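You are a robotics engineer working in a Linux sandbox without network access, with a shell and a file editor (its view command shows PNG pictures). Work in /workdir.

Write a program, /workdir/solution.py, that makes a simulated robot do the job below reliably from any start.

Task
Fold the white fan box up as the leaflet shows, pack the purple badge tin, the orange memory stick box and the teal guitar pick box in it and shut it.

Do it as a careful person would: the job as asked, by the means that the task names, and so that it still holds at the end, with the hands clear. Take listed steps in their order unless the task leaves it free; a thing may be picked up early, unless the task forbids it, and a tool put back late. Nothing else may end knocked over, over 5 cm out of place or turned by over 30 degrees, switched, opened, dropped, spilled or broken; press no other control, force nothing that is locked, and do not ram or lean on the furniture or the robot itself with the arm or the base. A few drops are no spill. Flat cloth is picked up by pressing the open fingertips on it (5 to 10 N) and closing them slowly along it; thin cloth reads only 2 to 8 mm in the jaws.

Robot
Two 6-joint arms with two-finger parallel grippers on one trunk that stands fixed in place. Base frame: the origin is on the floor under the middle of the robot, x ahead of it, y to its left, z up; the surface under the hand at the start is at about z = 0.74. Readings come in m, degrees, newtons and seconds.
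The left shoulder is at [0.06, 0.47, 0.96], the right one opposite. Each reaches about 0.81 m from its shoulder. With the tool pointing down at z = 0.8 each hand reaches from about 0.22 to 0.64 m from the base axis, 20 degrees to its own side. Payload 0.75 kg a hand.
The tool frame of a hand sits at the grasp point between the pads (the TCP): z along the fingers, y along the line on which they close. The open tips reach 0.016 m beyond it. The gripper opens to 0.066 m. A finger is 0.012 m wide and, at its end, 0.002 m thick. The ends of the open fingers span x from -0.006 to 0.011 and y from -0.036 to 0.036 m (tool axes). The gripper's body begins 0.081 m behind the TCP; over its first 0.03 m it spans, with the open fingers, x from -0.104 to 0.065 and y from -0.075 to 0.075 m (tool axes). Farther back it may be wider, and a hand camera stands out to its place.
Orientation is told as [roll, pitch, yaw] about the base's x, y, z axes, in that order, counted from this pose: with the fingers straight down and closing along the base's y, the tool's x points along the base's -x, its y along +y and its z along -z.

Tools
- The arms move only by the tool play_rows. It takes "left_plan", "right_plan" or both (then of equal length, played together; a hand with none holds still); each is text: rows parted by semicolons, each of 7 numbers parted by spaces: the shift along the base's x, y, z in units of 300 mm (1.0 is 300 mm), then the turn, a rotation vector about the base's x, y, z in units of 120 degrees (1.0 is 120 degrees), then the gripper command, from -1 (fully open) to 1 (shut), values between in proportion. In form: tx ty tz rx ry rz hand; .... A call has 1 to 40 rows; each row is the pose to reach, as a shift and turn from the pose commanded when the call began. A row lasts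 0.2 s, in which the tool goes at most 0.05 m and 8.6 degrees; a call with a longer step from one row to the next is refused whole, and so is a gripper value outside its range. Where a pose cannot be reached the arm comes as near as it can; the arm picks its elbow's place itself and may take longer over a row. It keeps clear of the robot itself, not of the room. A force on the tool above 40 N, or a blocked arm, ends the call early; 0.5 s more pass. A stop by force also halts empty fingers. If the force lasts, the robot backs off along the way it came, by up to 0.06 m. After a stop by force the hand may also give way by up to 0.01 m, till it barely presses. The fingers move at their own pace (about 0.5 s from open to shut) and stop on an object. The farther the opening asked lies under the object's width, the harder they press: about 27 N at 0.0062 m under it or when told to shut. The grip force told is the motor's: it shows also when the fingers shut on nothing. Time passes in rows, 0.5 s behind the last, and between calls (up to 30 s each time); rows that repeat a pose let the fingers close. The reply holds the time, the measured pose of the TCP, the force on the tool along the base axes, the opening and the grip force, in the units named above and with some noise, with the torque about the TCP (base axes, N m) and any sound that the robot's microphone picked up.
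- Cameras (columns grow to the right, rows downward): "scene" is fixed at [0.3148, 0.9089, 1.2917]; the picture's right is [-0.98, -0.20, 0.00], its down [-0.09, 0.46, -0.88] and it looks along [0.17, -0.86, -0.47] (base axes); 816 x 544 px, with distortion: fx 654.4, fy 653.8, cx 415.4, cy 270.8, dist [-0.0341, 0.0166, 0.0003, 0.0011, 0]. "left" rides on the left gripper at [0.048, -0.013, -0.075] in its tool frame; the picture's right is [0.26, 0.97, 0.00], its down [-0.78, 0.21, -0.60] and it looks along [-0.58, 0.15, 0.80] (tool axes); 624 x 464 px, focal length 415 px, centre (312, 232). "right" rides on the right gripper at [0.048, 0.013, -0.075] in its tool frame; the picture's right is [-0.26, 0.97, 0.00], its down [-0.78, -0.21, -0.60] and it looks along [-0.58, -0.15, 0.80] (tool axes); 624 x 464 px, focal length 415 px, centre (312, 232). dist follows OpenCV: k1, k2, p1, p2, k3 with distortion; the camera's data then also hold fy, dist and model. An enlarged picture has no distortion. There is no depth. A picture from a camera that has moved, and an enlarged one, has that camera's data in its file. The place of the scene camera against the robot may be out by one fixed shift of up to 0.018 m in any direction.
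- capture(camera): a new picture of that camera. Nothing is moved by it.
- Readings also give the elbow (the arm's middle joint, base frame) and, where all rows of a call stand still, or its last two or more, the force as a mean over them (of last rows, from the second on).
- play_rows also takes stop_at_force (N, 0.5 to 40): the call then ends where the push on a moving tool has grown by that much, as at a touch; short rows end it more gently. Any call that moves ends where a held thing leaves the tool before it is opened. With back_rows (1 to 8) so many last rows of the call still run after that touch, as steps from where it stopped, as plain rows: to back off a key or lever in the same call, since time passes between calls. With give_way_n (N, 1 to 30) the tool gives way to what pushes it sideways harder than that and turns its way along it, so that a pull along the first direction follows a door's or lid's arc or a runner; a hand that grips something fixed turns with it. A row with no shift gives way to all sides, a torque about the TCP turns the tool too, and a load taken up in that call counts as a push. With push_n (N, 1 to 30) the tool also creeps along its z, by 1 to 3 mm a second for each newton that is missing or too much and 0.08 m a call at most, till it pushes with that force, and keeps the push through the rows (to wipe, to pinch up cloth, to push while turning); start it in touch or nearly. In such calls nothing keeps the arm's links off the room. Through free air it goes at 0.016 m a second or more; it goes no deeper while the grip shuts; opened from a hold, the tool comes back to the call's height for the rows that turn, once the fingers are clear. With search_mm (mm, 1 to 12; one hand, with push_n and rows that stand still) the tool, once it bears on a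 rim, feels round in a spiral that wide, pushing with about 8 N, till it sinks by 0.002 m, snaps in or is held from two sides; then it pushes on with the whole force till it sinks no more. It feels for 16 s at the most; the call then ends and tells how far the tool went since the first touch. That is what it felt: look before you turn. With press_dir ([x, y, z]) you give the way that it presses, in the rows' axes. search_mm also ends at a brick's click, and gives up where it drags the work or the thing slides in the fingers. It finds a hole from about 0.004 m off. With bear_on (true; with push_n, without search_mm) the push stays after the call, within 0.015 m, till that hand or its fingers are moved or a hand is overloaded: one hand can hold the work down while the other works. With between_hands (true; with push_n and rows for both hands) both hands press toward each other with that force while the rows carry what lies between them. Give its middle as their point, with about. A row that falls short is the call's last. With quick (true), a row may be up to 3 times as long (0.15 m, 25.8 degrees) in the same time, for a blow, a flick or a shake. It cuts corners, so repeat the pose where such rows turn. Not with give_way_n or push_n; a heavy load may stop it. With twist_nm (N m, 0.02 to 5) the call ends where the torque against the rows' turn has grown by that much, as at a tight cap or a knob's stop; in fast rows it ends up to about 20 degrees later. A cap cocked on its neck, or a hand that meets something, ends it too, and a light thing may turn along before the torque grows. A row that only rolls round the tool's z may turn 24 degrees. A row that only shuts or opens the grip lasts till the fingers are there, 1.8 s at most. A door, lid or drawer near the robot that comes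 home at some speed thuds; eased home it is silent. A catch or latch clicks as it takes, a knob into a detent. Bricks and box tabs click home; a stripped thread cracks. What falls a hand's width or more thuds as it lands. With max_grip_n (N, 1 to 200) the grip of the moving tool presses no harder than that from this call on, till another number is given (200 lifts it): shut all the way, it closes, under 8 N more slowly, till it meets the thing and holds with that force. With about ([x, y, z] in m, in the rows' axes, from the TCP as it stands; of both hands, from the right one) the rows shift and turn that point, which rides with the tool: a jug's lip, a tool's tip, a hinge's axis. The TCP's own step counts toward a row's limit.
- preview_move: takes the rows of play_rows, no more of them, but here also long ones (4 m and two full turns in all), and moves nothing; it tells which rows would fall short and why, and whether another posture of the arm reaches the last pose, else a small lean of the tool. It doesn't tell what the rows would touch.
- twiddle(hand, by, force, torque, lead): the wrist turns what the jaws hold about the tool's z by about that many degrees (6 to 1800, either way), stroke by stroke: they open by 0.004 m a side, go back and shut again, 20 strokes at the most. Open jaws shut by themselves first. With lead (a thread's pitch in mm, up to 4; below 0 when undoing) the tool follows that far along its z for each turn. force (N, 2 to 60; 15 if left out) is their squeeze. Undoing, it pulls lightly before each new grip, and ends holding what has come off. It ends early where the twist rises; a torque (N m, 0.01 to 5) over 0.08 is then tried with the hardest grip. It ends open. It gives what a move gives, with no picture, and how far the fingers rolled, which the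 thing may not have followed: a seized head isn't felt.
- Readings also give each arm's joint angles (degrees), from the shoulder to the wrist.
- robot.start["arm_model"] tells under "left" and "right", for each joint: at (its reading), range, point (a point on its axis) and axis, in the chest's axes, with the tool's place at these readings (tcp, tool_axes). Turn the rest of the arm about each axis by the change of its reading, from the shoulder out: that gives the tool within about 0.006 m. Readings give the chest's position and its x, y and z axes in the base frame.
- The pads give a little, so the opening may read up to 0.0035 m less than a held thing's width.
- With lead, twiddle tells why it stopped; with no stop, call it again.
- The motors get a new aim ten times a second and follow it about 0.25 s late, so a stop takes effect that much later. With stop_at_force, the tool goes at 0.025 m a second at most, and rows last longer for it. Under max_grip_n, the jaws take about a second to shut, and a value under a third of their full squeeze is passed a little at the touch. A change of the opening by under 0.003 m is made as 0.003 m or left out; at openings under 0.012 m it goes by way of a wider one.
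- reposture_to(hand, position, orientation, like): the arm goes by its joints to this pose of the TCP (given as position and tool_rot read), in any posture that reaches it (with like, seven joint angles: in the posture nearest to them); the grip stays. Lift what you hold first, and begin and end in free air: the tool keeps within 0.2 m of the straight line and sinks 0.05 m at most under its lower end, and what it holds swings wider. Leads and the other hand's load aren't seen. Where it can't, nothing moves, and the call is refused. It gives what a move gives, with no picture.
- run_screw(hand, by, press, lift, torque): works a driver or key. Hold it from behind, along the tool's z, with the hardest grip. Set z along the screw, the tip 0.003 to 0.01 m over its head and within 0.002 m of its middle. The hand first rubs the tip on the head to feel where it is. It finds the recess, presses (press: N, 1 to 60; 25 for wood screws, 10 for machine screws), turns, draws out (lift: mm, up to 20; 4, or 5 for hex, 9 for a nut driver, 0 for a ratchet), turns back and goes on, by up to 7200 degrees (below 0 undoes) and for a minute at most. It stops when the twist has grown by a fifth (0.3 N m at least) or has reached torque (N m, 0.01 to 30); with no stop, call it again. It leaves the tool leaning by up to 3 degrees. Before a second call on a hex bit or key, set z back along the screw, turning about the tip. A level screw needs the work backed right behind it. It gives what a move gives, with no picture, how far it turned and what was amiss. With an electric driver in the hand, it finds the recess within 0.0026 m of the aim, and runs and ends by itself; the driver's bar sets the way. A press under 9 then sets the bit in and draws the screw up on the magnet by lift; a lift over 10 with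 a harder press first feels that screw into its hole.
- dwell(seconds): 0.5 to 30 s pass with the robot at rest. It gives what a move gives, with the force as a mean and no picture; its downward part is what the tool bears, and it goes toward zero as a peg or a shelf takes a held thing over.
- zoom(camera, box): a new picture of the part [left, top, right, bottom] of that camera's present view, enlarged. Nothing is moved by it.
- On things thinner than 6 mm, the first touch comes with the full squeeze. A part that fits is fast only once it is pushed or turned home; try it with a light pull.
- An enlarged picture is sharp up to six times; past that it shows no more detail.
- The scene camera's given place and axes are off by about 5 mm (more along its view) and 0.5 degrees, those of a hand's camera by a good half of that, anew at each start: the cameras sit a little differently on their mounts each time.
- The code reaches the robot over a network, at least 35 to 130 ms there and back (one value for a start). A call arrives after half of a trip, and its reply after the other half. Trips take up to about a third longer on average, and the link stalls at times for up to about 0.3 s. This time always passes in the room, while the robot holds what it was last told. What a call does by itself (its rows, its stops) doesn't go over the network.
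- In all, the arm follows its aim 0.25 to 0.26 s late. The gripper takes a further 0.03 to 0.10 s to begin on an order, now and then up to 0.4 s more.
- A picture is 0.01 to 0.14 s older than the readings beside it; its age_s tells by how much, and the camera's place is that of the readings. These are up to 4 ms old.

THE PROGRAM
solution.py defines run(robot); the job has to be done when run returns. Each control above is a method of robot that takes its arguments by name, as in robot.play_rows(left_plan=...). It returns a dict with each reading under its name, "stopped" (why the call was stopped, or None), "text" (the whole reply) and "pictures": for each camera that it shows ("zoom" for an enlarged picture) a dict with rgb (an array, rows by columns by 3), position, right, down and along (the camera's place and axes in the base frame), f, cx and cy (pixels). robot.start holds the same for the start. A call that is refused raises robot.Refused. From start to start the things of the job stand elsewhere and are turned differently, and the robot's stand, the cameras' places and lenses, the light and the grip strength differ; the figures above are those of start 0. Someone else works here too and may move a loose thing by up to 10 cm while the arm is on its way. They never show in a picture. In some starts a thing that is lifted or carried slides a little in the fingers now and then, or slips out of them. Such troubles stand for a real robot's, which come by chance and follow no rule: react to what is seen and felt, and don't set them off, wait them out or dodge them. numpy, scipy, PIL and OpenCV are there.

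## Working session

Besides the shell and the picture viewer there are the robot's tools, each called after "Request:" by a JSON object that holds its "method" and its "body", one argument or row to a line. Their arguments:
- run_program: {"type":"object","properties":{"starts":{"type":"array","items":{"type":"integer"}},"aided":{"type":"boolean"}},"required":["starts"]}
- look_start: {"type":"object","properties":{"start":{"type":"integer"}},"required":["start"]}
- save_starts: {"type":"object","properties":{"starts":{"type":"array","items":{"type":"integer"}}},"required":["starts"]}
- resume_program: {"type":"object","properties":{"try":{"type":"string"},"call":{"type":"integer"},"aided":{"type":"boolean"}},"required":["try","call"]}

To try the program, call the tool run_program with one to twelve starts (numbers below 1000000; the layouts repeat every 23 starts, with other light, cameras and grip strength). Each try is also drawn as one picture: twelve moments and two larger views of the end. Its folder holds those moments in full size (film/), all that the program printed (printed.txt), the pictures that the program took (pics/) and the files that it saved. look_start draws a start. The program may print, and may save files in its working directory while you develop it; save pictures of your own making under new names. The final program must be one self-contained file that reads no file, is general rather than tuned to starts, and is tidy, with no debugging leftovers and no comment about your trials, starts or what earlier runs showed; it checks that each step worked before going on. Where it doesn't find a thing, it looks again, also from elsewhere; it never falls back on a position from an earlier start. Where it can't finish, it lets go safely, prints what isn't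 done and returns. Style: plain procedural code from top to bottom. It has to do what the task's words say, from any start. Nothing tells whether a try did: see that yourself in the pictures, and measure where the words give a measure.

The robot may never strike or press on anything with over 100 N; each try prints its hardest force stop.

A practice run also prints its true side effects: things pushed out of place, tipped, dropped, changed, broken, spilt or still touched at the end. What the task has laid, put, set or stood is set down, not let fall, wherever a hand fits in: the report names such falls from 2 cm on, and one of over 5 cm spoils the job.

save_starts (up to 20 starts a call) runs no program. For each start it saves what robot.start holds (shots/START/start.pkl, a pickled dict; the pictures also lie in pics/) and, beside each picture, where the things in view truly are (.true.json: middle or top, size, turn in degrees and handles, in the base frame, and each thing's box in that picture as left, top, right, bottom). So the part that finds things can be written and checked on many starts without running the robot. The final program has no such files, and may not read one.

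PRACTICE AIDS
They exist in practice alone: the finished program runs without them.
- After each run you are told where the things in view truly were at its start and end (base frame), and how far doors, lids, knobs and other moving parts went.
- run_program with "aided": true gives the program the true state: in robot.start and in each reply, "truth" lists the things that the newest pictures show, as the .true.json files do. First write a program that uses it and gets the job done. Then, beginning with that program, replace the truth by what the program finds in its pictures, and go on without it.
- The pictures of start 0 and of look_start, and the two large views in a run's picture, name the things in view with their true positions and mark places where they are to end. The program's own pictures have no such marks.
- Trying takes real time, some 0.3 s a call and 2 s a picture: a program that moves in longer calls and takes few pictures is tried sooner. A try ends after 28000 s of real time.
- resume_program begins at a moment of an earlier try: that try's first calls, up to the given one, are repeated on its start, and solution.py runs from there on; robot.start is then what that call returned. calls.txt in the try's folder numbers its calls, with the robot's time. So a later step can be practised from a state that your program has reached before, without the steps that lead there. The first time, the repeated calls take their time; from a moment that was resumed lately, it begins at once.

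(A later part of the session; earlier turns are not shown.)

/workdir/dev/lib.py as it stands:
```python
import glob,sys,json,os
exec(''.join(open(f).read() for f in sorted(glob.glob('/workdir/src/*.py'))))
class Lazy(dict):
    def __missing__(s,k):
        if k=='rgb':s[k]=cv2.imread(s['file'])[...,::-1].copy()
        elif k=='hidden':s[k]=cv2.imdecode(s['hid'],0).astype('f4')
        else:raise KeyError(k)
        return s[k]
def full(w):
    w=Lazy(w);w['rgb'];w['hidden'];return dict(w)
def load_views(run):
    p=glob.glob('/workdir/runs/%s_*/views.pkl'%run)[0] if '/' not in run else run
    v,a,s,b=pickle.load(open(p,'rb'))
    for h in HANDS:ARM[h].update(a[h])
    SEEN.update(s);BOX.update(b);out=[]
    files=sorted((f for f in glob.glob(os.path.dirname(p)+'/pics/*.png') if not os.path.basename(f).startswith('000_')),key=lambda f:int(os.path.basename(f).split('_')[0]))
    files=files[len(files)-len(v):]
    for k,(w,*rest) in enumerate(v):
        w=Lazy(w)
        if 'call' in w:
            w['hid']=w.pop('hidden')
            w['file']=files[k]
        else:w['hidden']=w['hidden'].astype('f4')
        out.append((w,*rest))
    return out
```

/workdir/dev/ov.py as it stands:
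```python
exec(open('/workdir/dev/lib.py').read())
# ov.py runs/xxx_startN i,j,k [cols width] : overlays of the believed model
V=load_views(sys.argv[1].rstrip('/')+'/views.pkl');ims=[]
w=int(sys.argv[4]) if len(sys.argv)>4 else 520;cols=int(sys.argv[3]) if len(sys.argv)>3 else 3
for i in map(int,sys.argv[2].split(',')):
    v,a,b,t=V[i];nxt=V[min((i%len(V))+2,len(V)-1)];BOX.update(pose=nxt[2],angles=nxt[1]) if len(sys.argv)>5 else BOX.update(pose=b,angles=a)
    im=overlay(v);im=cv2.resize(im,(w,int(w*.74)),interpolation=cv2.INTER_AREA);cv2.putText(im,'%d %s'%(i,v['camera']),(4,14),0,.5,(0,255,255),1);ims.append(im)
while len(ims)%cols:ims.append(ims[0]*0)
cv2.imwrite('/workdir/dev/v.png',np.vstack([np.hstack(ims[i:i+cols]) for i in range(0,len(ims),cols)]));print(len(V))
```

Request:
{"method": "run_program", "body": {
  "starts": [11,12,13,14,15,16,17,18],
  "aided": true
}}

```text
start 11: the program ran to its end; ended at 1093 s after 642 calls; force stops 2, the hardest at 40 N; side effects: none; picture: runs/092_start11/film.png
truly, at the start (base frame, m): white fan box middle [0.334, 0.275, 0.741], turned -112.0 degrees; purple badge tin middle [0.45, -0.057, 0.758], turned 131.0 degrees; white fan box inside top [0.335, 0.274, 0.743], turned -112.0 degrees; orange memory stick box middle [0.372, -0.077, 0.757], turned 112.0 degrees; teal guitar pick box middle [0.311, -0.128, 0.757], turned 128.0 degrees; brown goods board middle [0.377, -0.086, 0.744], turned 119.0 degrees; white fan box right side middle [0.292, 0.174, 0.741], turned to 0.0 degrees (shut 90.0, open 0.0); white fan box right back ear middle [0.377, 0.139, 0.741], turned to 0.0 degrees (shut 90.0, open 0.0); white fan box right front ear middle [0.205, 0.21, 0.741], turned to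 -0.0 degrees (shut 90.0, open 0.0); white fan box back wall middle [0.418, 0.24, 0.741], turned to -0.0 degrees (shut 90.0, open 0.0); white fan box front wall middle [0.249, 0.31, 0.741], turned to -0.0 degrees (shut 90.0, open 0.0); white fan box wall top middle [0.225, 0.319, 0.741], turned to -0.0 degrees (shut 90.0, open 0.0); white fan box right lid wing middle [0.464, 0.115, 0.741], turned to 0.0 degrees (shut 90.0, open 0.0); white fan box inner wall middle [0.201, 0.329, 0.741], turned to -0.0 degrees (shut 90.0, open 0.0); white fan box lid middle [0.499, 0.207, 0.741], turned to -0.0 degrees (shut 90.0, open 0.0); white fan box left side middle [0.375, 0.376, 0.741], turned to 0.0 degrees (shut 90.0, open 0.0)
truly, at the end (base frame, m): white fan box middle [0.386, 0.174, 0.741], turned -18.0 degrees; white fan box left back ear middle [0.348, 0.255, 0.764], turned to 89.5 degrees (shut 90.0, open 0.0); white fan box left lid wing middle [0.309, 0.201, 0.771], turned to 91.0 degrees (shut 90.0, open 0.0); white fan box left side middle [0.304, 0.2, 0.764], turned to 89.1 degrees (shut 90.0, open 0.0); white fan box back wall middle [0.407, 0.24, 0.764], turned to 89.3 degrees (shut 90.0, open 0.0); white fan box lid middle [0.388, 0.179, 0.787], turned to 89.9 degrees (shut 90.0, open 0.0); white fan box right back ear middle [0.465, 0.218, 0.764], turned to 89.5 degrees (shut 90.0, open 0.0); white fan box wall top middle [0.366, 0.111, 0.787], turned to 82.7 degrees (shut 90.0, open 0.0); white fan box lid flap middle [0.369, 0.118, 0.77], turned to 90.0 degrees (shut 90.0, open 0.0); white fan box inner wall middle [0.367, 0.114, 0.765], turned to 96.3 degrees (shut 90.0, open 0.0); white fan box right lid wing middle [0.466, 0.151, 0.771], turned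 to 87.4 degrees (shut 90.0, open 0.0); white fan box front wall middle [0.365, 0.108, 0.764], turned to 89.4 degrees (shut 90.0, open 0.0); white fan box right side middle [0.469, 0.147, 0.764], turned to 89.0 degrees (shut 90.0, open 0.0)
truly, parts that move: white fan box right side turns from 90 (shut) to 0 (open) degrees: 0 at the start, 0 to 149.6 on the way, 89 at the end; white fan box right back ear turns from 90 (shut) to 0 (open) degrees: 0 at the start, -29.3 to 154.5 on the way, 89.5 at the end; white fan box right front ear turns from 90 (shut) to 0 (open) degrees: -0 at the start, -29 to 156.7 on the way, 89.6 at the end; white fan box back wall turns from 90 (shut) to 0 (open) degrees: -0 at the start, -0.8 to 90.6 on the way, 89.3 at the end; white fan box front wall turns from 90 (shut) to 0 (open) degrees: -0 at the start, -0.1 to 91.1 on the way, 89.4 at the end; white fan box wall top turns from 90 (shut) to 0 (open) degrees: -0 at the start, -0 to 85 on the way, 82.7 at the end; white fan box right lid wing turns from 90 (shut) to 0 (open) degrees: 0 at the start, 0 to 161.6 on the way, 87.4 at the end; white fan box inner wall turns from 90 (shut) to 0 (open) degrees: -0 at the start, -0 to 116.7 on the way, 96.3 at the end
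The box is folded, packed and shut.

start 12: the program ran to its end; ended at 1136 s after 683 calls; force stops 2, the hardest at 40 N; side effects: none; picture: runs/092_start12/film.png
truly, at the start (base frame, m): white fan box middle [0.391, 0.304, 0.741], turned -29.0 degrees; purple badge tin middle [0.296, -0.05, 0.758], turned -87.0 degrees; white fan box inside top [0.391, 0.305, 0.743], turned -29.0 degrees; orange memory stick box middle [0.37, -0.082, 0.757], turned -106.0 degrees; teal guitar pick box middle [0.449, -0.08, 0.757], turned -90.0 degrees; brown goods board middle [0.371, -0.072, 0.744], turned -99.0 degrees; white fan box back wall middle [0.434, 0.384, 0.741], turned to -0.0 degrees (shut 90.0, open 0.0); white fan box lid middle [0.476, 0.46, 0.741], turned to 0.0 degrees (shut 90.0, open 0.0); white fan box right back ear middle [0.53, 0.332, 0.741], turned to 0.0 degrees (shut 90.0, open 0.0); white fan box left back ear middle [0.339, 0.436, 0.741], turned to 0.0 degrees (shut 90.0, open 0.0); white fan box inner wall middle [0.322, 0.178, 0.741], turned to 0.0 degrees (shut 90.0, open 0.0); white fan box right lid wing middle [0.564, 0.416, 0.741], turned to 0.0 degrees (shut 90.0, open 0.0); white fan box left lid wing middle [0.39, 0.51, 0.741], turned to 0.0 degrees (shut 90.0, open 0.0); white fan box right front ear middle [0.441, 0.169, 0.741], turned to -0.0 degrees (shut 90.0, open 0.0); white fan box right side middle [0.487, 0.252, 0.741], turned to 0.0 degrees (shut 90.0, open 0.0); white fan box left side middle [0.295, 0.356, 0.741], turned to 0.0 degrees (shut 90.0, open 0.0)
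truly, at the end (base frame, m): white fan box middle [0.374, 0.169, 0.741], turned -18.0 degrees; white fan box left back ear middle [0.337, 0.251, 0.764], turned to 89.5 degrees (shut 90.0, open 0.0); white fan box left lid wing middle [0.299, 0.197, 0.77], turned to 95.6 degrees (shut 90.0, open 0.0); white fan box back wall middle [0.396, 0.235, 0.764], turned to 88.9 degrees (shut 90.0, open 0.0); white fan box left side middle [0.292, 0.196, 0.764], turned to 89.0 degrees (shut 90.0, open 0.0); white fan box lid middle [0.376, 0.175, 0.787], turned to 90.6 degrees (shut 90.0, open 0.0); white fan box wall top middle [0.354, 0.106, 0.787], turned to 82.6 degrees (shut 90.0, open 0.0); white fan box lid flap middle [0.356, 0.114, 0.769], turned to 89.2 degrees (shut 90.0, open 0.0); white fan box inner wall middle [0.355, 0.11, 0.765], turned to 96.4 degrees (shut 90.0, open 0.0); white fan box front wall middle [0.353, 0.103, 0.764], turned to 89.4 degrees (shut 90.0, open 0.0); white fan box right side middle [0.457, 0.142, 0.764], turned to 89.0 degrees (shut 90.0, open 0.0)
truly, parts that move: white fan box back wall turns from 90 (shut) to 0 (open) degrees: -0 at the start, -0.7 to 90.6 on the way, 88.9 at the end; white fan box lid turns from 90 (shut) to 0 (open) degrees: 0 at the start, -0.7 to 90.6 on the way, 90.6 at the end; white fan box right back ear turns from 90 (shut) to 0 (open) degrees: 0 at the start, -26.5 to 155.2 on the way, 89.5 at the end; white fan box left back ear turns from 90 (shut) to 0 (open) degrees: 0 at the start, -30.9 to 155.1 on the way, 89.5 at the end; white fan box inner wall turns from 90 (shut) to 0 (open) degrees: 0 at the start, 0 to 123.8 on the way, 96.4 at the end; white fan box right lid wing turns from 90 (shut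) to 0 (open) degrees: 0 at the start, 0 to 168.2 on the way, 92.8 at the end; white fan box left lid wing turns from 90 (shut) to 0 (open) degrees: 0 at the start, 0 to 170.8 on the way, 95.6 at the end; white fan box right front ear turns from 90 (shut) to 0 (open) degrees: -0 at the start, -26.3 to 155.9 on the way, 89.6 at the end
The box is folded, packed and shut.

start 13: the program ran to its end; ended at 1043 s after 632 calls; force stops 1, the hardest at 40 N; side effects: none; picture: runs/092_start13/film.png
truly, at the start (base frame, m): white fan box middle [0.411, 0.211, 0.741], turned -89.0 degrees; purple badge tin middle [0.391, -0.155, 0.758], turned 15.0 degrees; white fan box inside top [0.413, 0.211, 0.743], turned -89.0 degrees; orange memory stick box middle [0.407, -0.077, 0.757], turned -4.0 degrees; teal guitar pick box middle [0.388, 0.001, 0.757], turned 12.0 degrees; brown goods board middle [0.397, -0.077, 0.744], turned 3.0 degrees; white fan box front wall middle [0.32, 0.209, 0.741], turned to -0.0 degrees (shut 90.0, open 0.0); white fan box right side middle [0.414, 0.102, 0.741], turned to 0.0 degrees (shut 90.0, open 0.0); white fan box wall top middle [0.294, 0.208, 0.741], turned to -0.0 degrees (shut 90.0, open 0.0); white fan box back wall middle [0.503, 0.213, 0.741], turned to -0.0 degrees (shut 90.0, open 0.0); white fan box right front ear middle [0.32, 0.1, 0.741], turned to -0.0 degrees (shut 90.0, open 0.0); white fan box left side middle [0.409, 0.32, 0.741], turned to 0.0 degrees (shut 90.0, open 0.0); white fan box inner wall middle [0.268, 0.207, 0.741], turned to 0.0 degrees (shut 90.0, open 0.0); white fan box right back ear middle [0.505, 0.104, 0.741], turned to 0.0 degrees (shut 90.0, open 0.0); white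 fan box left front ear middle [0.315, 0.318, 0.741], turned to -0.0 degrees (shut 90.0, open 0.0); white fan box left back ear middle [0.5, 0.322, 0.741], turned to 0.0 degrees (shut 90.0, open 0.0)
truly, at the end (base frame, m): white fan box middle [0.386, 0.184, 0.741], turned -18.0 degrees; white fan box left back ear middle [0.349, 0.266, 0.764], turned to 89.3 degrees (shut 90.0, open 0.0); white fan box left lid wing middle [0.309, 0.214, 0.77], turned to 88.6 degrees (shut 90.0, open 0.0); white fan box left side middle [0.304, 0.212, 0.764], turned to 89.1 degrees (shut 90.0, open 0.0); white fan box lid middle [0.388, 0.191, 0.787], turned to 92.5 degrees (shut 90.0, open 0.0); white fan box back wall middle [0.408, 0.251, 0.764], turned to 87.1 degrees (shut 90.0, open 0.0); white fan box wall top middle [0.365, 0.122, 0.787], turned to 86.3 degrees (shut 90.0, open 0.0); white fan box lid flap middle [0.368, 0.129, 0.769], turned to 85.9 degrees (shut 90.0, open 0.0); white fan box inner wall middle [0.366, 0.125, 0.765], turned to 93.8 degrees (shut 90.0, open 0.0); white fan box front wall middle [0.364, 0.119, 0.764], turned to 89.4 degrees (shut 90.0, open 0.0); white fan box right lid wing middle [0.465, 0.163, 0.77], turned to 91.0 degrees (shut 90.0, open 0.0); white fan box right side middle [0.469, 0.157, 0.764], turned to 89.1 degrees (shut 90.0, open 0.0)
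truly, parts that move: white fan box front wall turns from 90 (shut) to 0 (open) degrees: -0 at the start, -0.1 to 90.4 on the way, 89.4 at the end; white fan box right side turns from 90 (shut) to 0 (open) degrees: 0 at the start, 0 to 148 on the way, 89.1 at the end; white fan box wall top turns from 90 (shut) to 0 (open) degrees: -0 at the start, -0 to 90 on the way, 86.3 at the end; white fan box back wall turns from 90 (shut) to 0 (open) degrees: -0 at the start, -0.7 to 90.6 on the way, 87.1 at the end; white fan box right front ear turns from 90 (shut) to 0 (open) degrees: -0 at the start, -25 to 157.3 on the way, 89.6 at the end; white fan box left side turns from 90 (shut) to 0 (open) degrees: 0 at the start, 0 to 149 on the way, 89.1 at the end; white fan box inner wall turns from 90 (shut) to 0 (open) degrees: 0 at the start, 0 to 109.6 on the way, 93.8 at the end; white fan box right back ear turns from 90 (shut) to 0 (open) degrees: 0 at the start, -25.2 to 155.2 on the way, 89.4 at the end
The box is folded, packed and shut.

start 14: the program ran to its end; ended at 111 s after 60 calls; force stops 3, the hardest at 66 N; side effects: none; picture: runs/092_start14/film.png
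truly, at the start (base frame, m): white fan box middle [0.319, 0.133, 0.741], turned -73.0 degrees; purple badge tin middle [0.589, -0.166, 0.758], turned 64.0 degrees; white fan box inside top [0.32, 0.134, 0.743], turned -73.0 degrees; orange memory stick box middle [0.539, -0.102, 0.757], turned 45.0 degrees; teal guitar pick box middle [0.468, -0.066, 0.757], turned 61.0 degrees; white fan box front wall middle [0.231, 0.107, 0.741], turned to -0.0 degrees (shut 90.0, open 0.0); white fan box wall top middle [0.206, 0.099, 0.741], turned to -0.0 degrees (shut 90.0, open 0.0); white fan box right front ear middle [0.26, 0.002, 0.741], turned to -0.0 degrees (shut 90.0, open 0.0); white fan box right side middle [0.35, 0.029, 0.741], turned to 0.0 degrees (shut 90.0, open 0.0); white fan box inner wall middle [0.182, 0.092, 0.741], turned to -0.0 degrees (shut 90.0, open 0.0); white fan box left front ear middle [0.197, 0.21, 0.741], turned to -0.0 degrees (shut 90.0, open 0.0); white fan box back wall middle [0.407, 0.16, 0.741], turned to -0.0 degrees (shut 90.0, open 0.0); white fan box left side middle [0.287, 0.238, 0.741], turned to 0.0 degrees (shut 90.0, open 0.0); white fan box right back ear middle [0.438, 0.055, 0.741], turned to 0.0 degrees (shut 90.0, open 0.0); brown goods board middle [0.533, -0.11, 0.744], turned 52.0 degrees; white fan box left back ear middle [0.375, 0.264, 0.741], turned to 0.0 degrees (shut 90.0, open 0.0)
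truly, at the end (base frame, m): white fan box middle [0.41, 0.392, 0.742], turned -76.0 degrees; purple badge tin middle [0.589, -0.166, 0.758], turned 64.0 degrees; white fan box inside top [0.411, 0.392, 0.743], turned -76.0 degrees; orange memory stick box middle [0.539, -0.102, 0.757], turned 45.0 degrees; teal guitar pick box middle [0.468, -0.066, 0.757], turned 61.0 degrees; white fan box wall top middle [0.295, 0.364, 0.742], turned to 0.0 degrees (shut 90.0, open 0.0); white fan box inner wall middle [0.271, 0.358, 0.742], turned to 0.0 degrees (shut 90.0, open 0.0); white fan box front wall middle [0.32, 0.37, 0.742], turned to 0.0 degrees (shut 90.0, open 0.0); white fan box right front ear middle [0.344, 0.263, 0.742], turned to 0.0 degrees (shut 90.0, open 0.0); white fan box left front ear middle [0.292, 0.475, 0.742], turned to 0.0 degrees (shut 90.0, open 0.0); white fan box right side middle [0.435, 0.286, 0.742], turned to 0.1 degrees (shut 90.0, open 0.0); white fan box left side middle [0.384, 0.498, 0.742], turned to 0.0 degrees (shut 90.0, open 0.0); white fan box back wall middle [0.499, 0.414, 0.742], turned to 0.0 degrees (shut 90.0, open 0.0); white fan box right back ear middle [0.524, 0.308, 0.742], turned to 0.1 degrees (shut 90.0, open 0.0); white fan box left back ear middle [0.472, 0.519, 0.742], turned to 0.1 degrees (shut 90.0, open 0.0); white fan box lid middle [0.583, 0.434, 0.742], turned to -0.0 degrees (shut 90.0, open 0.0)
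truly, parts that move: white fan box front wall turns from 90 (shut) to 0 (open) degrees: -0 at the start, -0 to -0 on the way, 0 at the end; white fan box wall top turns from 90 (shut) to 0 (open) degrees: -0 at the start, -0 to -0 on the way, 0 at the end; white fan box right front ear turns from 90 (shut) to 0 (open) degrees: -0 at the start, -0 to -0 on the way, 0 at the end; white fan box right side turns from 90 (shut) to 0 (open) degrees: 0 at the start, 0 to 0.1 on the way, 0.1 at the end; white fan box inner wall turns from 90 (shut) to 0 (open) degrees: -0 at the start, -0 to -0 on the way, 0 at the end; white fan box left front ear turns from 90 (shut) to 0 (open) degrees: -0 at the start, -0 to -0 on the way, 0 at the end; white fan box back wall turns from 90 (shut) to 0 (open) degrees: -0 at the start, -0 to -0 on the way, 0 at the end; white fan box left side turns from 90 (shut) to 0 (open) degrees: 0 at the start, 0 to 0 on the way, 0 at the end
Stopped: the left arm is blocked. Not done: raise sides, fold ears, crease front, fold front, pack goods, fold wings, fold tuck, shut.

start 15: the program ran to its end; ended at 1247 s after 710 calls; force stops 0; side effects: none; picture: runs/092_start15/film.png
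truly, at the start (base frame, m): white fan box middle [0.525, 0.224, 0.741], turned -5.0 degrees; purple badge tin middle [0.422, -0.064, 0.758], turned -166.0 degrees; white fan box inside top [0.526, 0.225, 0.743], turned -5.0 degrees; orange memory stick box middle [0.405, -0.142, 0.757], turned 175.0 degrees; teal guitar pick box middle [0.423, -0.22, 0.757], turned -169.0 degrees; brown goods board middle [0.415, -0.142, 0.744], turned -178.0 degrees; white fan box left side middle [0.417, 0.232, 0.741], turned to 0.0 degrees (shut 90.0, open 0.0); white fan box left front ear middle [0.409, 0.138, 0.741], turned to -0.0 degrees (shut 90.0, open 0.0); white fan box inner wall middle [0.514, 0.081, 0.741], turned to 0.0 degrees (shut 90.0, open 0.0); white fan box left back ear middle [0.424, 0.323, 0.741], turned to 0.0 degrees (shut 90.0, open 0.0); white fan box wall top middle [0.516, 0.106, 0.741], turned to -0.0 degrees (shut 90.0, open 0.0); yellow kids t-shirt middle [0.683, -0.235, 0.772], its own corners (two of the hem, then the upper outer ends) [[0.604, -0.24, 0.741], [0.676, -0.231, 0.741], [0.732, -0.334, 0.741], [0.628, -0.159, 0.741]], the middle of its top edge [0.767, -0.258, 0.745], 20% lying open; white fan box front wall middle [0.518, 0.132, 0.741], turned to -0.0 degrees (shut 90.0, open 0.0); white fan box back wall middle [0.533, 0.315, 0.741], turned to -0.0 degrees (shut 90.0, open 0.0); white fan box left lid wing middle [0.442, 0.412, 0.741], turned to 0.0 degrees (shut 90.0, open 0.0); white fan box lid middle [0.54, 0.401, 0.741], turned to 0.0 degrees (shut 90.0, open 0.0)
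truly, at the end (base frame, m): white fan box middle [0.366, 0.141, 0.741], turned -12.0 degrees; purple badge tin middle [0.338, 0.134, 0.752], turned -131.0 degrees; white fan box inside top [0.367, 0.142, 0.743], turned -12.0 degrees; orange memory stick box middle [0.374, 0.178, 0.751], turned -13.0 degrees; teal guitar pick box middle [0.395, 0.125, 0.751], turned -101.0 degrees; white fan box lid flap middle [0.38, 0.203, 0.892], turned to 60.4 degrees (shut 90.0, open 0.0); white fan box left lid wing middle [0.303, 0.234, 0.823], turned to 90.3 degrees (shut 90.0, open 0.0); white fan box lid middle [0.386, 0.234, 0.824], turned to 75.9 degrees (shut 90.0, open 0.0); white fan box right lid wing middle [0.462, 0.2, 0.823], turned to 94.2 degrees (shut 90.0, open 0.0); white fan box left back ear middle [0.318, 0.212, 0.764], turned to 102.4 degrees (shut 90.0, open 0.0); white fan box back wall middle [0.385, 0.228, 0.752], turned to 26.8 degrees (shut 90.0, open 0.0); white fan box left side middle [0.281, 0.159, 0.764], turned to 88.7 degrees (shut 90.0, open 0.0); white fan box right back ear middle [0.44, 0.187, 0.764], turned to 101.5 degrees (shut 90.0, open 0.0); white fan box wall top middle [0.353, 0.076, 0.787], turned to 82.2 degrees (shut 90.0, open 0.0); white fan box right side middle [0.452, 0.122, 0.764], turned to 88.7 degrees (shut 90.0, open 0.0); white fan box inner wall middle [0.353, 0.08, 0.765], turned to 96.8 degrees (shut 90.0, open 0.0)
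truly, parts that move: white fan box left side turns from 90 (shut) to 0 (open) degrees: 0 at the start, 0 to 148.6 on the way, 88.7 at the end; white fan box left front ear turns from 90 (shut) to 0 (open) degrees: -0 at the start, -26.9 to 156.7 on the way, 89.6 at the end; white fan box inner wall turns from 90 (shut) to 0 (open) degrees: 0 at the start, 0 to 119.9 on the way, 96.8 at the end; white fan box left back ear turns from 90 (shut) to 0 (open) degrees: 0 at the start, -27.1 to 172 on the way, 102.4 at the end; white fan box wall top turns from 90 (shut) to 0 (open) degrees: -0 at the start, -0 to 84.8 on the way, 82.2 at the end; white fan box front wall turns from 90 (shut) to 0 (open) degrees: -0 at the start, -0.1 to 91.1 on the way, 89.4 at the end; white fan box back wall turns from 90 (shut) to 0 (open) degrees: -0 at the start, -1.4 to 57.3 on the way, 26.8 at the end; white fan box left lid wing turns from 90 (shut) to 0 (open) degrees: 0 at the start, 0 to 165 on the way, 90.3 at the end
Stopped: the box was lost from sight. Not done: shut.

start 16: the program ran to its end; ended at 1117 s after 664 calls; force stops 2, the hardest at 45 N; side effects: none; picture: runs/092_start16/film.png
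truly, at the start (base frame, m): white fan box middle [0.381, 0.279, 0.741], turned -87.0 degrees; purple badge tin middle [0.368, -0.126, 0.758], turned 33.0 degrees; white fan box inside top [0.382, 0.279, 0.743], turned -87.0 degrees; orange memory stick box middle [0.358, -0.046, 0.757], turned 14.0 degrees; teal guitar pick box middle [0.316, 0.021, 0.757], turned 30.0 degrees; brown goods board middle [0.349, -0.05, 0.744], turned 21.0 degrees; white fan box right side middle [0.387, 0.17, 0.741], turned to 0.0 degrees (shut 90.0, open 0.0); white fan box right front ear middle [0.293, 0.165, 0.741], turned to -0.0 degrees (shut 90.0, open 0.0); white fan box front wall middle [0.289, 0.274, 0.741], turned to -0.0 degrees (shut 90.0, open 0.0); white fan box wall top middle [0.263, 0.272, 0.741], turned to -0.0 degrees (shut 90.0, open 0.0); white fan box inner wall middle [0.238, 0.271, 0.741], turned to 0.0 degrees (shut 90.0, open 0.0); white fan box right back ear middle [0.478, 0.176, 0.741], turned to 0.0 degrees (shut 90.0, open 0.0); white fan box back wall middle [0.472, 0.285, 0.741], turned to -0.0 degrees (shut 90.0, open 0.0); white fan box left side middle [0.374, 0.388, 0.741], turned to 0.0 degrees (shut 90.0, open 0.0); white fan box left front ear middle [0.28, 0.382, 0.741], turned to -0.0 degrees (shut 90.0, open 0.0); white fan box left back ear middle [0.465, 0.394, 0.741], turned to 0.0 degrees (shut 90.0, open 0.0)
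truly, at the end (base frame, m): white fan box middle [0.387, 0.185, 0.741], turned -19.0 degrees; white fan box left back ear middle [0.35, 0.268, 0.764], turned to 89.3 degrees (shut 90.0, open 0.0); white fan box left lid wing middle [0.312, 0.216, 0.77], turned to 92.9 degrees (shut 90.0, open 0.0); white fan box left side middle [0.305, 0.214, 0.764], turned to 89.0 degrees (shut 90.0, open 0.0); white fan box lid middle [0.389, 0.192, 0.787], turned to 92.0 degrees (shut 90.0, open 0.0); white fan box back wall middle [0.41, 0.252, 0.764], turned to 87.3 degrees (shut 90.0, open 0.0); white fan box wall top middle [0.365, 0.123, 0.787], turned to 82.2 degrees (shut 90.0, open 0.0); white fan box lid flap middle [0.368, 0.131, 0.77], turned to 86.7 degrees (shut 90.0, open 0.0); white fan box inner wall middle [0.367, 0.126, 0.765], turned to 97.6 degrees (shut 90.0, open 0.0); white fan box front wall middle [0.364, 0.12, 0.764], turned to 89.5 degrees (shut 90.0, open 0.0); white fan box right lid wing middle [0.465, 0.163, 0.77], turned to 94.6 degrees (shut 90.0, open 0.0); white fan box right side middle [0.469, 0.157, 0.764], turned to 89.0 degrees (shut 90.0, open 0.0)
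truly, parts that move: white fan box right side turns from 90 (shut) to 0 (open) degrees: 0 at the start, 0 to 149.7 on the way, 89 at the end; white fan box right front ear turns from 90 (shut) to 0 (open) degrees: -0 at the start, -28.9 to 160.3 on the way, 89.6 at the end; white fan box front wall turns from 90 (shut) to 0 (open) degrees: -0 at the start, -0.1 to 91.1 on the way, 89.5 at the end; white fan box wall top turns from 90 (shut) to 0 (open) degrees: -0 at the start, -0 to 85.3 on the way, 82.2 at the end; white fan box inner wall turns from 90 (shut) to 0 (open) degrees: 0 at the start, 0 to 121.8 on the way, 97.6 at the end; white fan box right back ear turns from 90 (shut) to 0 (open) degrees: 0 at the start, -29.2 to 156.7 on the way, 89.3 at the end; white fan box back wall turns from 90 (shut) to 0 (open) degrees: -0 at the start, -1.9 to 90.6 on the way, 87.3 at the end; white fan box left side turns from 90 (shut) to 0 (open) degrees: 0 at the start, 0 to 150.2 on the way, 89 at the end
The box is folded, packed and shut.

start 17: the program ran to its end; ended at 1170 s after 693 calls; force stops 0; side effects: none; picture: runs/092_start17/film.png
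truly, at the start (base frame, m): white fan box middle [0.48, 0.101, 0.741], turned -13.0 degrees; purple badge tin middle [0.483, -0.277, 0.758], turned 77.0 degrees; white fan box inside top [0.48, 0.103, 0.743], turned -13.0 degrees; orange memory stick box middle [0.421, -0.226, 0.757], turned 58.0 degrees; teal guitar pick box middle [0.344, -0.206, 0.757], turned 74.0 degrees; brown goods board middle [0.417, -0.235, 0.744], turned 65.0 degrees; white fan box left side middle [0.373, 0.125, 0.741], turned to 0.0 degrees (shut 90.0, open 0.0); white fan box inner wall middle [0.449, -0.038, 0.741], turned to 0.0 degrees (shut 90.0, open 0.0); white fan box left front ear middle [0.353, 0.033, 0.741], turned to -0.0 degrees (shut 90.0, open 0.0); white fan box wall top middle [0.455, -0.014, 0.741], turned to -0.0 degrees (shut 90.0, open 0.0); white fan box left back ear middle [0.393, 0.214, 0.741], turned to 0.0 degrees (shut 90.0, open 0.0); white fan box front wall middle [0.46, 0.012, 0.741], turned to -0.0 degrees (shut 90.0, open 0.0); white fan box back wall middle [0.5, 0.191, 0.741], turned to -0.0 degrees (shut 90.0, open 0.0); white fan box left lid wing middle [0.423, 0.3, 0.741], turned to 0.0 degrees (shut 90.0, open 0.0); white fan box right front ear middle [0.566, -0.014, 0.741], turned to -0.0 degrees (shut 90.0, open 0.0); white fan box lid middle [0.519, 0.275, 0.741], turned to 0.0 degrees (shut 90.0, open 0.0)
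truly, at the end (base frame, m): white fan box middle [0.377, 0.176, 0.741], turned -18.0 degrees; white fan box inside top [0.377, 0.178, 0.743], turned -18.0 degrees; white fan box left back ear middle [0.339, 0.258, 0.764], turned to 89.4 degrees (shut 90.0, open 0.0); white fan box left lid wing middle [0.3, 0.206, 0.77], turned to 89.0 degrees (shut 90.0, open 0.0); white fan box left side middle [0.294, 0.203, 0.764], turned to 89.1 degrees (shut 90.0, open 0.0); white fan box back wall middle [0.399, 0.243, 0.764], turned to 87.2 degrees (shut 90.0, open 0.0); white fan box lid middle [0.379, 0.183, 0.787], turned to 92.5 degrees (shut 90.0, open 0.0); white fan box wall top middle [0.356, 0.113, 0.787], turned to 83.9 degrees (shut 90.0, open 0.0); white fan box lid flap middle [0.359, 0.121, 0.769], turned to 86.6 degrees (shut 90.0, open 0.0); white fan box inner wall middle [0.358, 0.117, 0.765], turned to 95.5 degrees (shut 90.0, open 0.0); white fan box right lid wing middle [0.455, 0.155, 0.77], turned to 93.4 degrees (shut 90.0, open 0.0); white fan box front wall middle [0.355, 0.11, 0.764], turned to 89.4 degrees (shut 90.0, open 0.0); white fan box right side middle [0.459, 0.149, 0.764], turned to 89.1 degrees (shut 90.0, open 0.0); brown goods board middle [0.417, -0.235, 0.744], turned 65.0 degrees
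truly, parts that move: white fan box left side turns from 90 (shut) to 0 (open) degrees: 0 at the start, 0 to 149.7 on the way, 89.1 at the end; white fan box inner wall turns from 90 (shut) to 0 (open) degrees: 0 at the start, 0 to 113.7 on the way, 95.5 at the end; white fan box left front ear turns from 90 (shut) to 0 (open) degrees: -0 at the start, -29.3 to 154.8 on the way, 89.6 at the end; white fan box wall top turns from 90 (shut) to 0 (open) degrees: -0 at the start, -0 to 86.1 on the way, 83.9 at the end; white fan box left back ear turns from 90 (shut) to 0 (open) degrees: 0 at the start, -29.6 to 154.8 on the way, 89.4 at the end; white fan box front wall turns from 90 (shut) to 0 (open) degrees: -0 at the start, -0.1 to 91.1 on the way, 89.4 at the end; white fan box back wall turns from 90 (shut) to 0 (open) degrees: -0 at the start, -1.1 to 90.6 on the way, 87.2 at the end; white fan box left lid wing turns from 90 (shut) to 0 (open) degrees: 0 at the start, 0 to 165.6 on the way, 89 at the end
The box is folded, packed and shut.

start 18: the program ran to its end; ended at 1057 s after 656 calls; force stops 3, the hardest at 46 N; side effects: none; picture: runs/092_start18/film.png
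truly, at the start (base frame, m): white fan box middle [0.434, 0.281, 0.741], turned -68.0 degrees; purple badge tin middle [0.448, -0.175, 0.758], turned 38.0 degrees; white fan box inside top [0.435, 0.282, 0.743], turned -68.0 degrees; orange memory stick box middle [0.433, -0.096, 0.757], turned 19.0 degrees; teal guitar pick box middle [0.385, -0.032, 0.757], turned 35.0 degrees; brown goods board middle [0.424, -0.1, 0.744], turned 26.0 degrees; white fan box left side middle [0.394, 0.382, 0.741], turned to 0.0 degrees (shut 90.0, open 0.0); white fan box front wall middle [0.348, 0.247, 0.741], turned to -0.0 degrees (shut 90.0, open 0.0); white fan box left front ear middle [0.306, 0.348, 0.741], turned to -0.0 degrees (shut 90.0, open 0.0); white fan box wall top middle [0.324, 0.238, 0.741], turned to -0.0 degrees (shut 90.0, open 0.0); white fan box left back ear middle [0.479, 0.416, 0.741], turned to 0.0 degrees (shut 90.0, open 0.0); white fan box back wall middle [0.519, 0.315, 0.741], turned to -0.0 degrees (shut 90.0, open 0.0); white fan box inner wall middle [0.301, 0.228, 0.741], turned to 0.0 degrees (shut 90.0, open 0.0); white fan box right front ear middle [0.386, 0.145, 0.741], turned to -0.0 degrees (shut 90.0, open 0.0); white fan box right side middle [0.474, 0.179, 0.741], turned to 0.0 degrees (shut 90.0, open 0.0); white fan box right back ear middle [0.559, 0.213, 0.741], turned to 0.0 degrees (shut 90.0, open 0.0)
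truly, at the end (base frame, m): white fan box middle [0.383, 0.184, 0.741], turned -17.0 degrees; purple badge tin middle [0.352, 0.183, 0.752], turned 50.0 degrees; white fan box inside top [0.384, 0.185, 0.743], turned -17.0 degrees; orange memory stick box middle [0.394, 0.221, 0.751], turned 162.0 degrees; teal guitar pick box middle [0.409, 0.166, 0.751], turned 71.0 degrees; white fan box left lid wing middle [0.355, 0.367, 0.789], turned to 89.2 degrees (shut 90.0, open 0.0); white fan box lid flap middle [0.452, 0.403, 0.819], turned to 57.7 degrees (shut 90.0, open 0.0); white fan box left back ear middle [0.345, 0.268, 0.764], turned to 82.4 degrees (shut 90.0, open 0.0); white fan box lid middle [0.435, 0.347, 0.773], turned to 23.6 degrees (shut 90.0, open 0.0); white fan box left side middle [0.301, 0.21, 0.764], turned to 90.0 degrees (shut 90.0, open 0.0); white fan box back wall middle [0.411, 0.271, 0.743], turned to 3.1 degrees (shut 90.0, open 0.0); white fan box right lid wing middle [0.512, 0.318, 0.789], turned to 88.4 degrees (shut 90.0, open 0.0); white fan box right back ear middle [0.463, 0.231, 0.764], turned to 83.0 degrees (shut 90.0, open 0.0); white fan box wall top middle [0.363, 0.121, 0.787], turned to 82.8 degrees (shut 90.0, open 0.0); white fan box inner wall middle [0.365, 0.124, 0.765], turned to 96.2 degrees (shut 90.0, open 0.0); white fan box front wall middle [0.363, 0.118, 0.764], turned to 89.4 degrees (shut 90.0, open 0.0)
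truly, parts that move: white fan box left side turns from 90 (shut) to 0 (open) degrees: 0 at the start, 0 to 147.2 on the way, 90 at the end; white fan box front wall turns from 90 (shut) to 0 (open) degrees: -0 at the start, -0.1 to 90.5 on the way, 89.4 at the end; white fan box left front ear turns from 90 (shut) to 0 (open) degrees: -0 at the start, -21.7 to 153.6 on the way, 89.6 at the end; white fan box wall top turns from 90 (shut) to 0 (open) degrees: -0 at the start, -0 to 85.4 on the way, 82.8 at the end; white fan box left back ear turns from 90 (shut) to 0 (open) degrees: 0 at the start, -21.8 to 154.8 on the way, 82.4 at the end; white fan box back wall turns from 90 (shut) to 0 (open) degrees: -0 at the start, -0.9 to 4.5 on the way, 3.1 at the end; white fan box inner wall turns from 90 (shut) to 0 (open) degrees: 0 at the start, 0 to 111.6 on the way, 96.2 at the end; white fan box right front ear turns from 90 (shut) to 0 (open) degrees: -0 at the start, -26.7 to 157.1 on the way, 89.6 at the end
Stopped: the box was lost from sight. Not done: shut.
```

```bash
cd /workdir; grep -h "^waists" runs/092*/log.txt | tr '\n' ';'; echo; grep -h "steady rm" runs/092*/log.txt | cut -c1-150; echo; grep -v "^ *File\|^    \|Traceback" runs/092_start14/log.txt | cut -c1-200; for s in 15 18; do echo; sed -n '/== fold_tuck/,$p' runs/092_start$s/log.txt | grep -v "^ *File\|^    \|Traceback"| cut -c1-220; done
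```

```text
waists [-0.72  1.25] 0.8;waists [ 2.02 -0.83] 1.3;waists [-0.81  0.08] 0.5;waists [-1.15  0.34] 0.8;waists [-0.58  0.59] 0.4;waists [ 0.54 -1.82] 1.2;waists [-0.16 -0.03] 0.1;
r0.81/2 steady rm14 z47.3 sh[2 -1] t996 @[1 5] | tip [-25 -71 44] err [-0 -2 -2] F [1 4 4] gap 10/3N
r0.68/2 steady rm14 z46.3 sh[-2 1] t1049 @[-6 -4] | tip [-31 -69 43] err [-1 -2 -4] F [-0 2 2] gap 11/9N
r0.77/2 steady rm14 z47.0 sh[0 -2] t955 @[-2 3] | tip [-26 -72 44] err [0 -2 -2] F [1 3 4] gap 9/2N
r0.70/2 steady rm13 z48.1 sh[0 -2] t1132 @[5 2] | tip [-25 -72 45] err [1 -2 -1] F [2 9 5] gap 10/10N
r0.78/1 steady rm13 z48.9 sh[-1 1] t1034 @[-5 2] | tip [-27 -68 46] err [1 -1 -1] F [1 2 7] gap 11/3N
r0.80/3 steady rm13 z49.3 sh[-3 0] t1084 @[-6 -3] | tip [-33 -67 46] err [-1 0 -0] F [0 11 5] gap 10/3N
r0.82/2 steady rm14 z47.1 sh[-1 -1] t993 @[-6 4] | tip [-29 -71 44] err [-1 -2 -2] F [1 10 4] gap 9/14N

blank None 280 0.8107142857142857
ENDED None
NOT THERE left 0
left 0.78 [ 0.   -0.16  0.3   0.71 -1.26  0.25] [ 3.2  -1.65  3.47  3.01 -0.12 -0.14]
scene 0.77 [-3.11 -2.11  8.78  1.25  6.7   4.79]
== get_ready t58 box 319 133 -73 
SAVED t1 call 26
  mt 0.07/4 0.91/55 0.91/55  mt 0.92/0 sv 0.92 []  |pe 3 3 -0.5
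brought 2.5 t76 box 397 357 -76 
  mt 0.89/14 0.89/14 0.89/14 sv 0.89 []  |pe 3 2 -0.7
brought 2.5 t86 box 410 392 -76 
ENDED stopped in row 11 (left hand): the force on the tool passed its limit 
NOT THERE left 0
ENDED stopped in row 2 (left hand): the force on the tool passed its limit a
NOT THERE left 0
ENDED stopped in row 3 (left hand): the force on the tool passed its limit a
NOT THERE left 0
Stopped: the left arm is blocked. Not done: raise sides, fold ears, crease front, fold front, pack goods, fold wings, fold tuck, shut.
<run_path>.Stuck: the left arm is blocked
SAVED tX call 50
SAVED state call 60

== fold_tuck t1118 box 394 189 -18 tk=63
SAVED t8 call 653
r0.70/2 steady rm13 z48.1 sh[0 -2] t1132 @[5 2] | tip [-25 -72 45] err [1 -2 -1] F [2 9 5] gap 10/10N
r0.00/0 lifted rm21 gap 38 t1142 Lid=58 tk=47 @[4 1] | tip [43 88 177] err [1 2 -2] F [-8 5 -0] gap 2/27N
  mt 0.46/8 0.49/9 0.45/8 LOST
  mt 0.53/8 0.53/8 0.52/9  mt 0.55/2 0.55/3 0.53/3 sv 0.50 [119.] B=16 |pe -7 -6 -1.2 TRUE T=82(88) F=89(92) I=97(93) B=10(16)
  lk 265 first -74 B=15 Lid=20 |pe -7 -6 -1.2 TRUE T=82(88) F=89(92) I=97(93) B=10(15)
SAVED sL call 675
lid rm18 side 1 t1182 B=57 Lid=82 tk=58 @[8 3] | tip [-18 39 85] err [5 11 3] F [3 7 5] gap 61/0N
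off t1185 B=54 Lid=85 tk=58 @[6 -5] | tip [-25 -82 30] err [1 -4 -6] F [-2 -13 4] gap 0/21N
lid -2.0 t1187 B=36 Lid=107 tk=58 @[6 -6] | tip [-19 38 72] err [3 16 -1] F [-4 10 11] gap 62/0N
at tuck t1189 B=33 Lid=109 tk=58 @[4 -21] | tip [-27 -78 97] err [-1 -2 -6] F [-2 -9 1] gap 0/21N
turned t1191 B=33 Lid=109 tk=58 @[4 -22] | tip [-27 -52 80] err [-1 -0 -3] F [-1 -12 2] gap 0/20N
in t1194 B=29 Lid=122 @[5 -23] | tip [-27 -60 53] err [-1 0 -2] F [2 13 -4] gap 0/21N
-2.0 t1194 B=29 Lid=122 @[5 -23] | tip [-21 19 58] err [1 2 0] F [-2 2 3] gap 61/0N
out t1196 B=29 Lid=122 @[4 -24] | tip [-22 18 59] err [1 1 0] F [-2 1 2] gap 61/0N
down t1198 B=30 Lid=128 @[3 -24] | tip [-22 14 52] err [1 -1 1] F [-4 1 12] gap 62/1N
  mt 0.13/1 0.24/19 0.06/172 LOST
  mt 0.21/6 0.19/29 0.20/100 LOST
  mt 0.14/7 0.13/97 0.22/97 LOST
  mt 0.15/7 0.21/131 0.28/98 LOST
  mt 0.17/9 0.19/131 0.09/177 LOST
  mt 0.20/7 0.37/58 0.23/99 LOST
Stopped: the box was lost from sight. Not done: shut.
<run_path>.Stuck: the box was lost from sight
SAVED tX call 704
SAVED state call 710

== fold_tuck t979 box 383 185 -18 tk=65
SAVED t8 call 619
r0.82/2 steady rm14 z47.1 sh[-1 -1] t993 @[-6 4] | tip [-29 -71 44] err [-1 -2 -2] F [1 10 4] gap 9/14N
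r0.00/0 lifted rm22 gap 32 t1003 Lid=68 tk=42 @[-5 4] | tip [42 88 173] err [-1 3 -5] F [-6 5 0] gap 2/33N
  mt 0.36/2 0.33/2 0.35/28 LOST
  mt 0.47/7 0.47/8 0.40/25 LOST
  mt 0.36/3 0.08/74 0.42/26 LOST
  mt 0.40/3 0.40/2 0.38/26 LOST
  mt 0.34/3 0.35/2 0.36/24 LOST
  mt 0.37/3 0.36/2 0.36/23 LOST
Stopped: the box was lost from sight. Not done: shut.
<run_path>.Stuck: the box was lost from sight
SAVED tX call 650
SAVED state call 656
```

```bash
cd /workdir; for f in runs/09[012]*/log.txt; do grep -q "lifted rm" $f && (echo $f | sed 's/runs.//;s/.log.txt//'; grep -A6 "lifted rm" $f | grep "lifted\| lk\|^lid rm" | sed 's/|pe.*TRUE//' | cut -c1-130) | tr '\n' ' ' && echo; done; sed -n 44,50p runs/092_start14/calls.txt; python3 dev/ov.py runs/092_start14 -1,-2 2 700
```

```text
090_start7 r0.68/2 lifted rm20 gap 52 t1066 Lid=21 tk=55 @[-2 -11] | tip [42 90 181] err [-0 4 2] F [-9 6 4] gap 2/31N   lk 194 first -31 B=24 Lid=11  T=84(86) F=89(93) lid rm20 side 1 t1086 B=91 Lid=46 @[-3 -8] | tip [-23 34 81] err [-0 5 -1] F [5 4 -3] gap 61/0N 
090_start8 r1.00/1 lifted rm23 gap 45 t1137 Lid=16 tk=58 @[-1 -12] | tip [44 90 179] err [1 5 1] F [-7 6 4] gap 2/29N   lk 171 first -56 B=24 Lid=8  T=82(88) I=97(93) Lid=3(8) tk=62(66) lid rm18 side 1 t1158 B=91 Lid=46 @[-3 -11] | tip [-20 36 80] err [2 8 -2] F [5 3 -4] gap 61/0N 
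090_start9 r0.85/1 lifted rm22 gap 45 t1270 Lid=20 tk=59 @[-1 -3] | tip [43 95 180] err [0 8 1] F [-9 7 4] gap 2/33N   lk 210 first -44 B=27 Lid=5  T=84(87) F=89(94) Lid=10(5) lid rm19 side 1 t1291 B=91 Lid=46 @[-4 -1] | tip [-22 35 82] err [0 7 -1] F [6 3 -4] gap 62/0N 
091_start10 r0.92/2 lifted rm21 gap 46 t1129 Lid=15 @[11 -2] | tip [43 92 180] err [1 6 1] F [-7 6 4] gap 2/33N   lk 158 first -23 B=24 Lid=2  T=81(87) I=98(93) wL=94(91) lid rm16 side 1 t1150 B=91 Lid=42 @[10 1] | tip [-20 36 80] err [2 7 -2] F [5 4 -3] gap 61/0N 
091_start12 r0.73/3 lifted rm22 gap 35 t1060 Lid=14 @[-1 4] | tip [42 89 178] err [-1 4 -0] F [-9 6 3] gap 2/28N   lk 407 first -138 B=24 Lid=2  T=84(87) lid rm16 side -1 t1089 B=91 Lid=34 @[1 3] | tip [-26 35 83] err [2 7 0] F [5 4 -1] gap 62/0N 
091_start2 r0.86/3 lifted rm19 gap 52 t1136 Lid=29 tk=52 @[6 0] | tip [43 94 180] err [0 7 0] F [-8 6 2] gap 2/31N   lk 159 first -20 B=21 Lid=14  T=84(87) tk=55(58) lid rm20 side 1 t1158 B=91 Lid=46 @[3 4] | tip [-23 35 81] err [-0 7 -1] F [6 4 -3] gap 62/0N 
091_start3 r0.82/2 lifted rm20 gap 40 t1070 Lid=24 tk=55 @[5 5] | tip [44 91 179] err [1 5 -0] F [-8 6 3] gap 2/21N   lk 121 first -0 B=27 Lid=2  T=84(87) Lid=7(2) lid rm19 side 1 t1093 B=91 Lid=47 @[5 11] | tip [-21 36 81] err [2 7 -2] F [6 4 -3] gap 62/0N 
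091_start5 r0.86/1 lifted rm21 gap 46 t1030 Lid=23 tk=56 @[-1 -3] | tip [42 90 180] err [-1 3 1] F [-11 6 4] gap 2/33N   lk 184 first -64 B=27 Lid=2  T=84(88) Lid=8(2) lid rm18 side 1 t1050 B=91 Lid=46 @[-2 1] | tip [-22 37 80] err [1 8 -3] F [4 3 -3] gap 62/0N 
091_start6 r0.86/3 lifted rm20 gap 53 t1096 Lid=22 tk=56 @[-6 -12] | tip [44 94 180] err [1 7 1] F [-6 6 3] gap 2/24N   lk 215 first -62 B=21 Lid=11  T=83(87) I=96(93) tk=57(60) lid rm19 side 1 t1116 B=91 Lid=46 @[-7 -7] | tip [-22 35 80] err [0 6 -2] F [6 3 -4] gap 61/0N 
092_start11 r1.00/1 lifted rm20 gap 42 t1006 Lid=23 tk=54 @[3 4] | tip [44 91 179] err [1 5 0] F [-7 5 2] gap 2/30N   lk 132 first -9 B=21 Lid=11  T=83(87) I=96(93) Lid=7(11) tk=58(61) lid rm17 side 1 t1027 B=91 Lid=46 @[1 5] | tip [-21 36 81] err [1 7 -2] F [6 4 -3] gap 62/0N 
092_start12 r0.68/2 lifted rm21 gap 42 t1059 Lid=16 tk=58 @[-5 -2] | tip [43 94 180] err [1 7 1] F [-8 7 3] gap 2/28N   lk 213 first -68 B=27 Lid=2  T=83(88) I=96(93) lid rm19 side 1 t1079 B=91 Lid=46 @[-6 1] | tip [-20 36 82] err [3 7 -1] F [7 2 -3] gap 62/0N 
092_start13 r0.96/2 lifted rm20 gap 48 t964 Lid=26 tk=52 @[1 3] | tip [42 92 181] err [-0 5 2] F [-8 5 4] gap 2/33N   lk 155 first -59 B=27 Lid=8  T=85(88) tk=56(61) Lid=14(8) lid rm19 side 1 t986 B=91 Lid=45 tk=56 @[-1 1] | tip [-21 33 82] err [1 4 -0] F [6 3 -2] gap 62/0N 
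092_start15 r0.00/0 lifted rm21 gap 38 t1142 Lid=58 tk=47 @[4 1] | tip [43 88 177] err [1 2 -2] F [-8 5 -0] gap 2/27N   lk 265 first -74 B=15 Lid=20  T=82(88) F=89(92) I=97(93) B=10(15) lid rm18 side 1 t1182 B=57 Lid=82 tk=58 @[8 3] | tip [-18 39 85] err [5 11 3] F [3 7 5] gap 61/0N 
092_start16 r1.00/1 lifted rm21 gap 37 t1044 Lid=30 tk=56 @[-4 1] | tip [42 92 179] err [-0 6 0] F [-10 5 4] gap 2/22N   lk 250 first -54 B=24 Lid=11  T=81(88) I=98(93) tk=59(64) Lid=14(11) lid rm18 side 1 t1064 B=91 Lid=48 tk=59 @[-4 1] | tip [-23 31 81] err [-1 2 -1] F [5 3 -3] gap 62/0N 
092_start17 r1.00/0 lifted rm21 gap 45 t1094 Lid=23 tk=54 @[-5 -4] | tip [43 94 180] err [0 7 1] F [-7 6 4] gap 2/32N   lk 136 first -64 B=24 Lid=11  T=84(88) tk=57(61) lid rm20 side 1 t1114 B=91 Lid=46 tk=57 @[-6 -4] | tip [-20 35 80] err [2 7 -2] F [7 4 -4] gap 61/0N 
092_start18 r0.00/0 lifted rm22 gap 32 t1003 Lid=68 tk=42 @[-5 4] | tip [42 88 173] err [-1 3 -5] F [-6 5 0] gap 2/33N 
44 91.5 s play_rows
45 92.5 s play_rows
46 93.4 s reposture_to
47 94.6 s play_rows
48 95.9 s play_rows
49 96.7 s reposture_to
50 98.1 s play_rows
16
```

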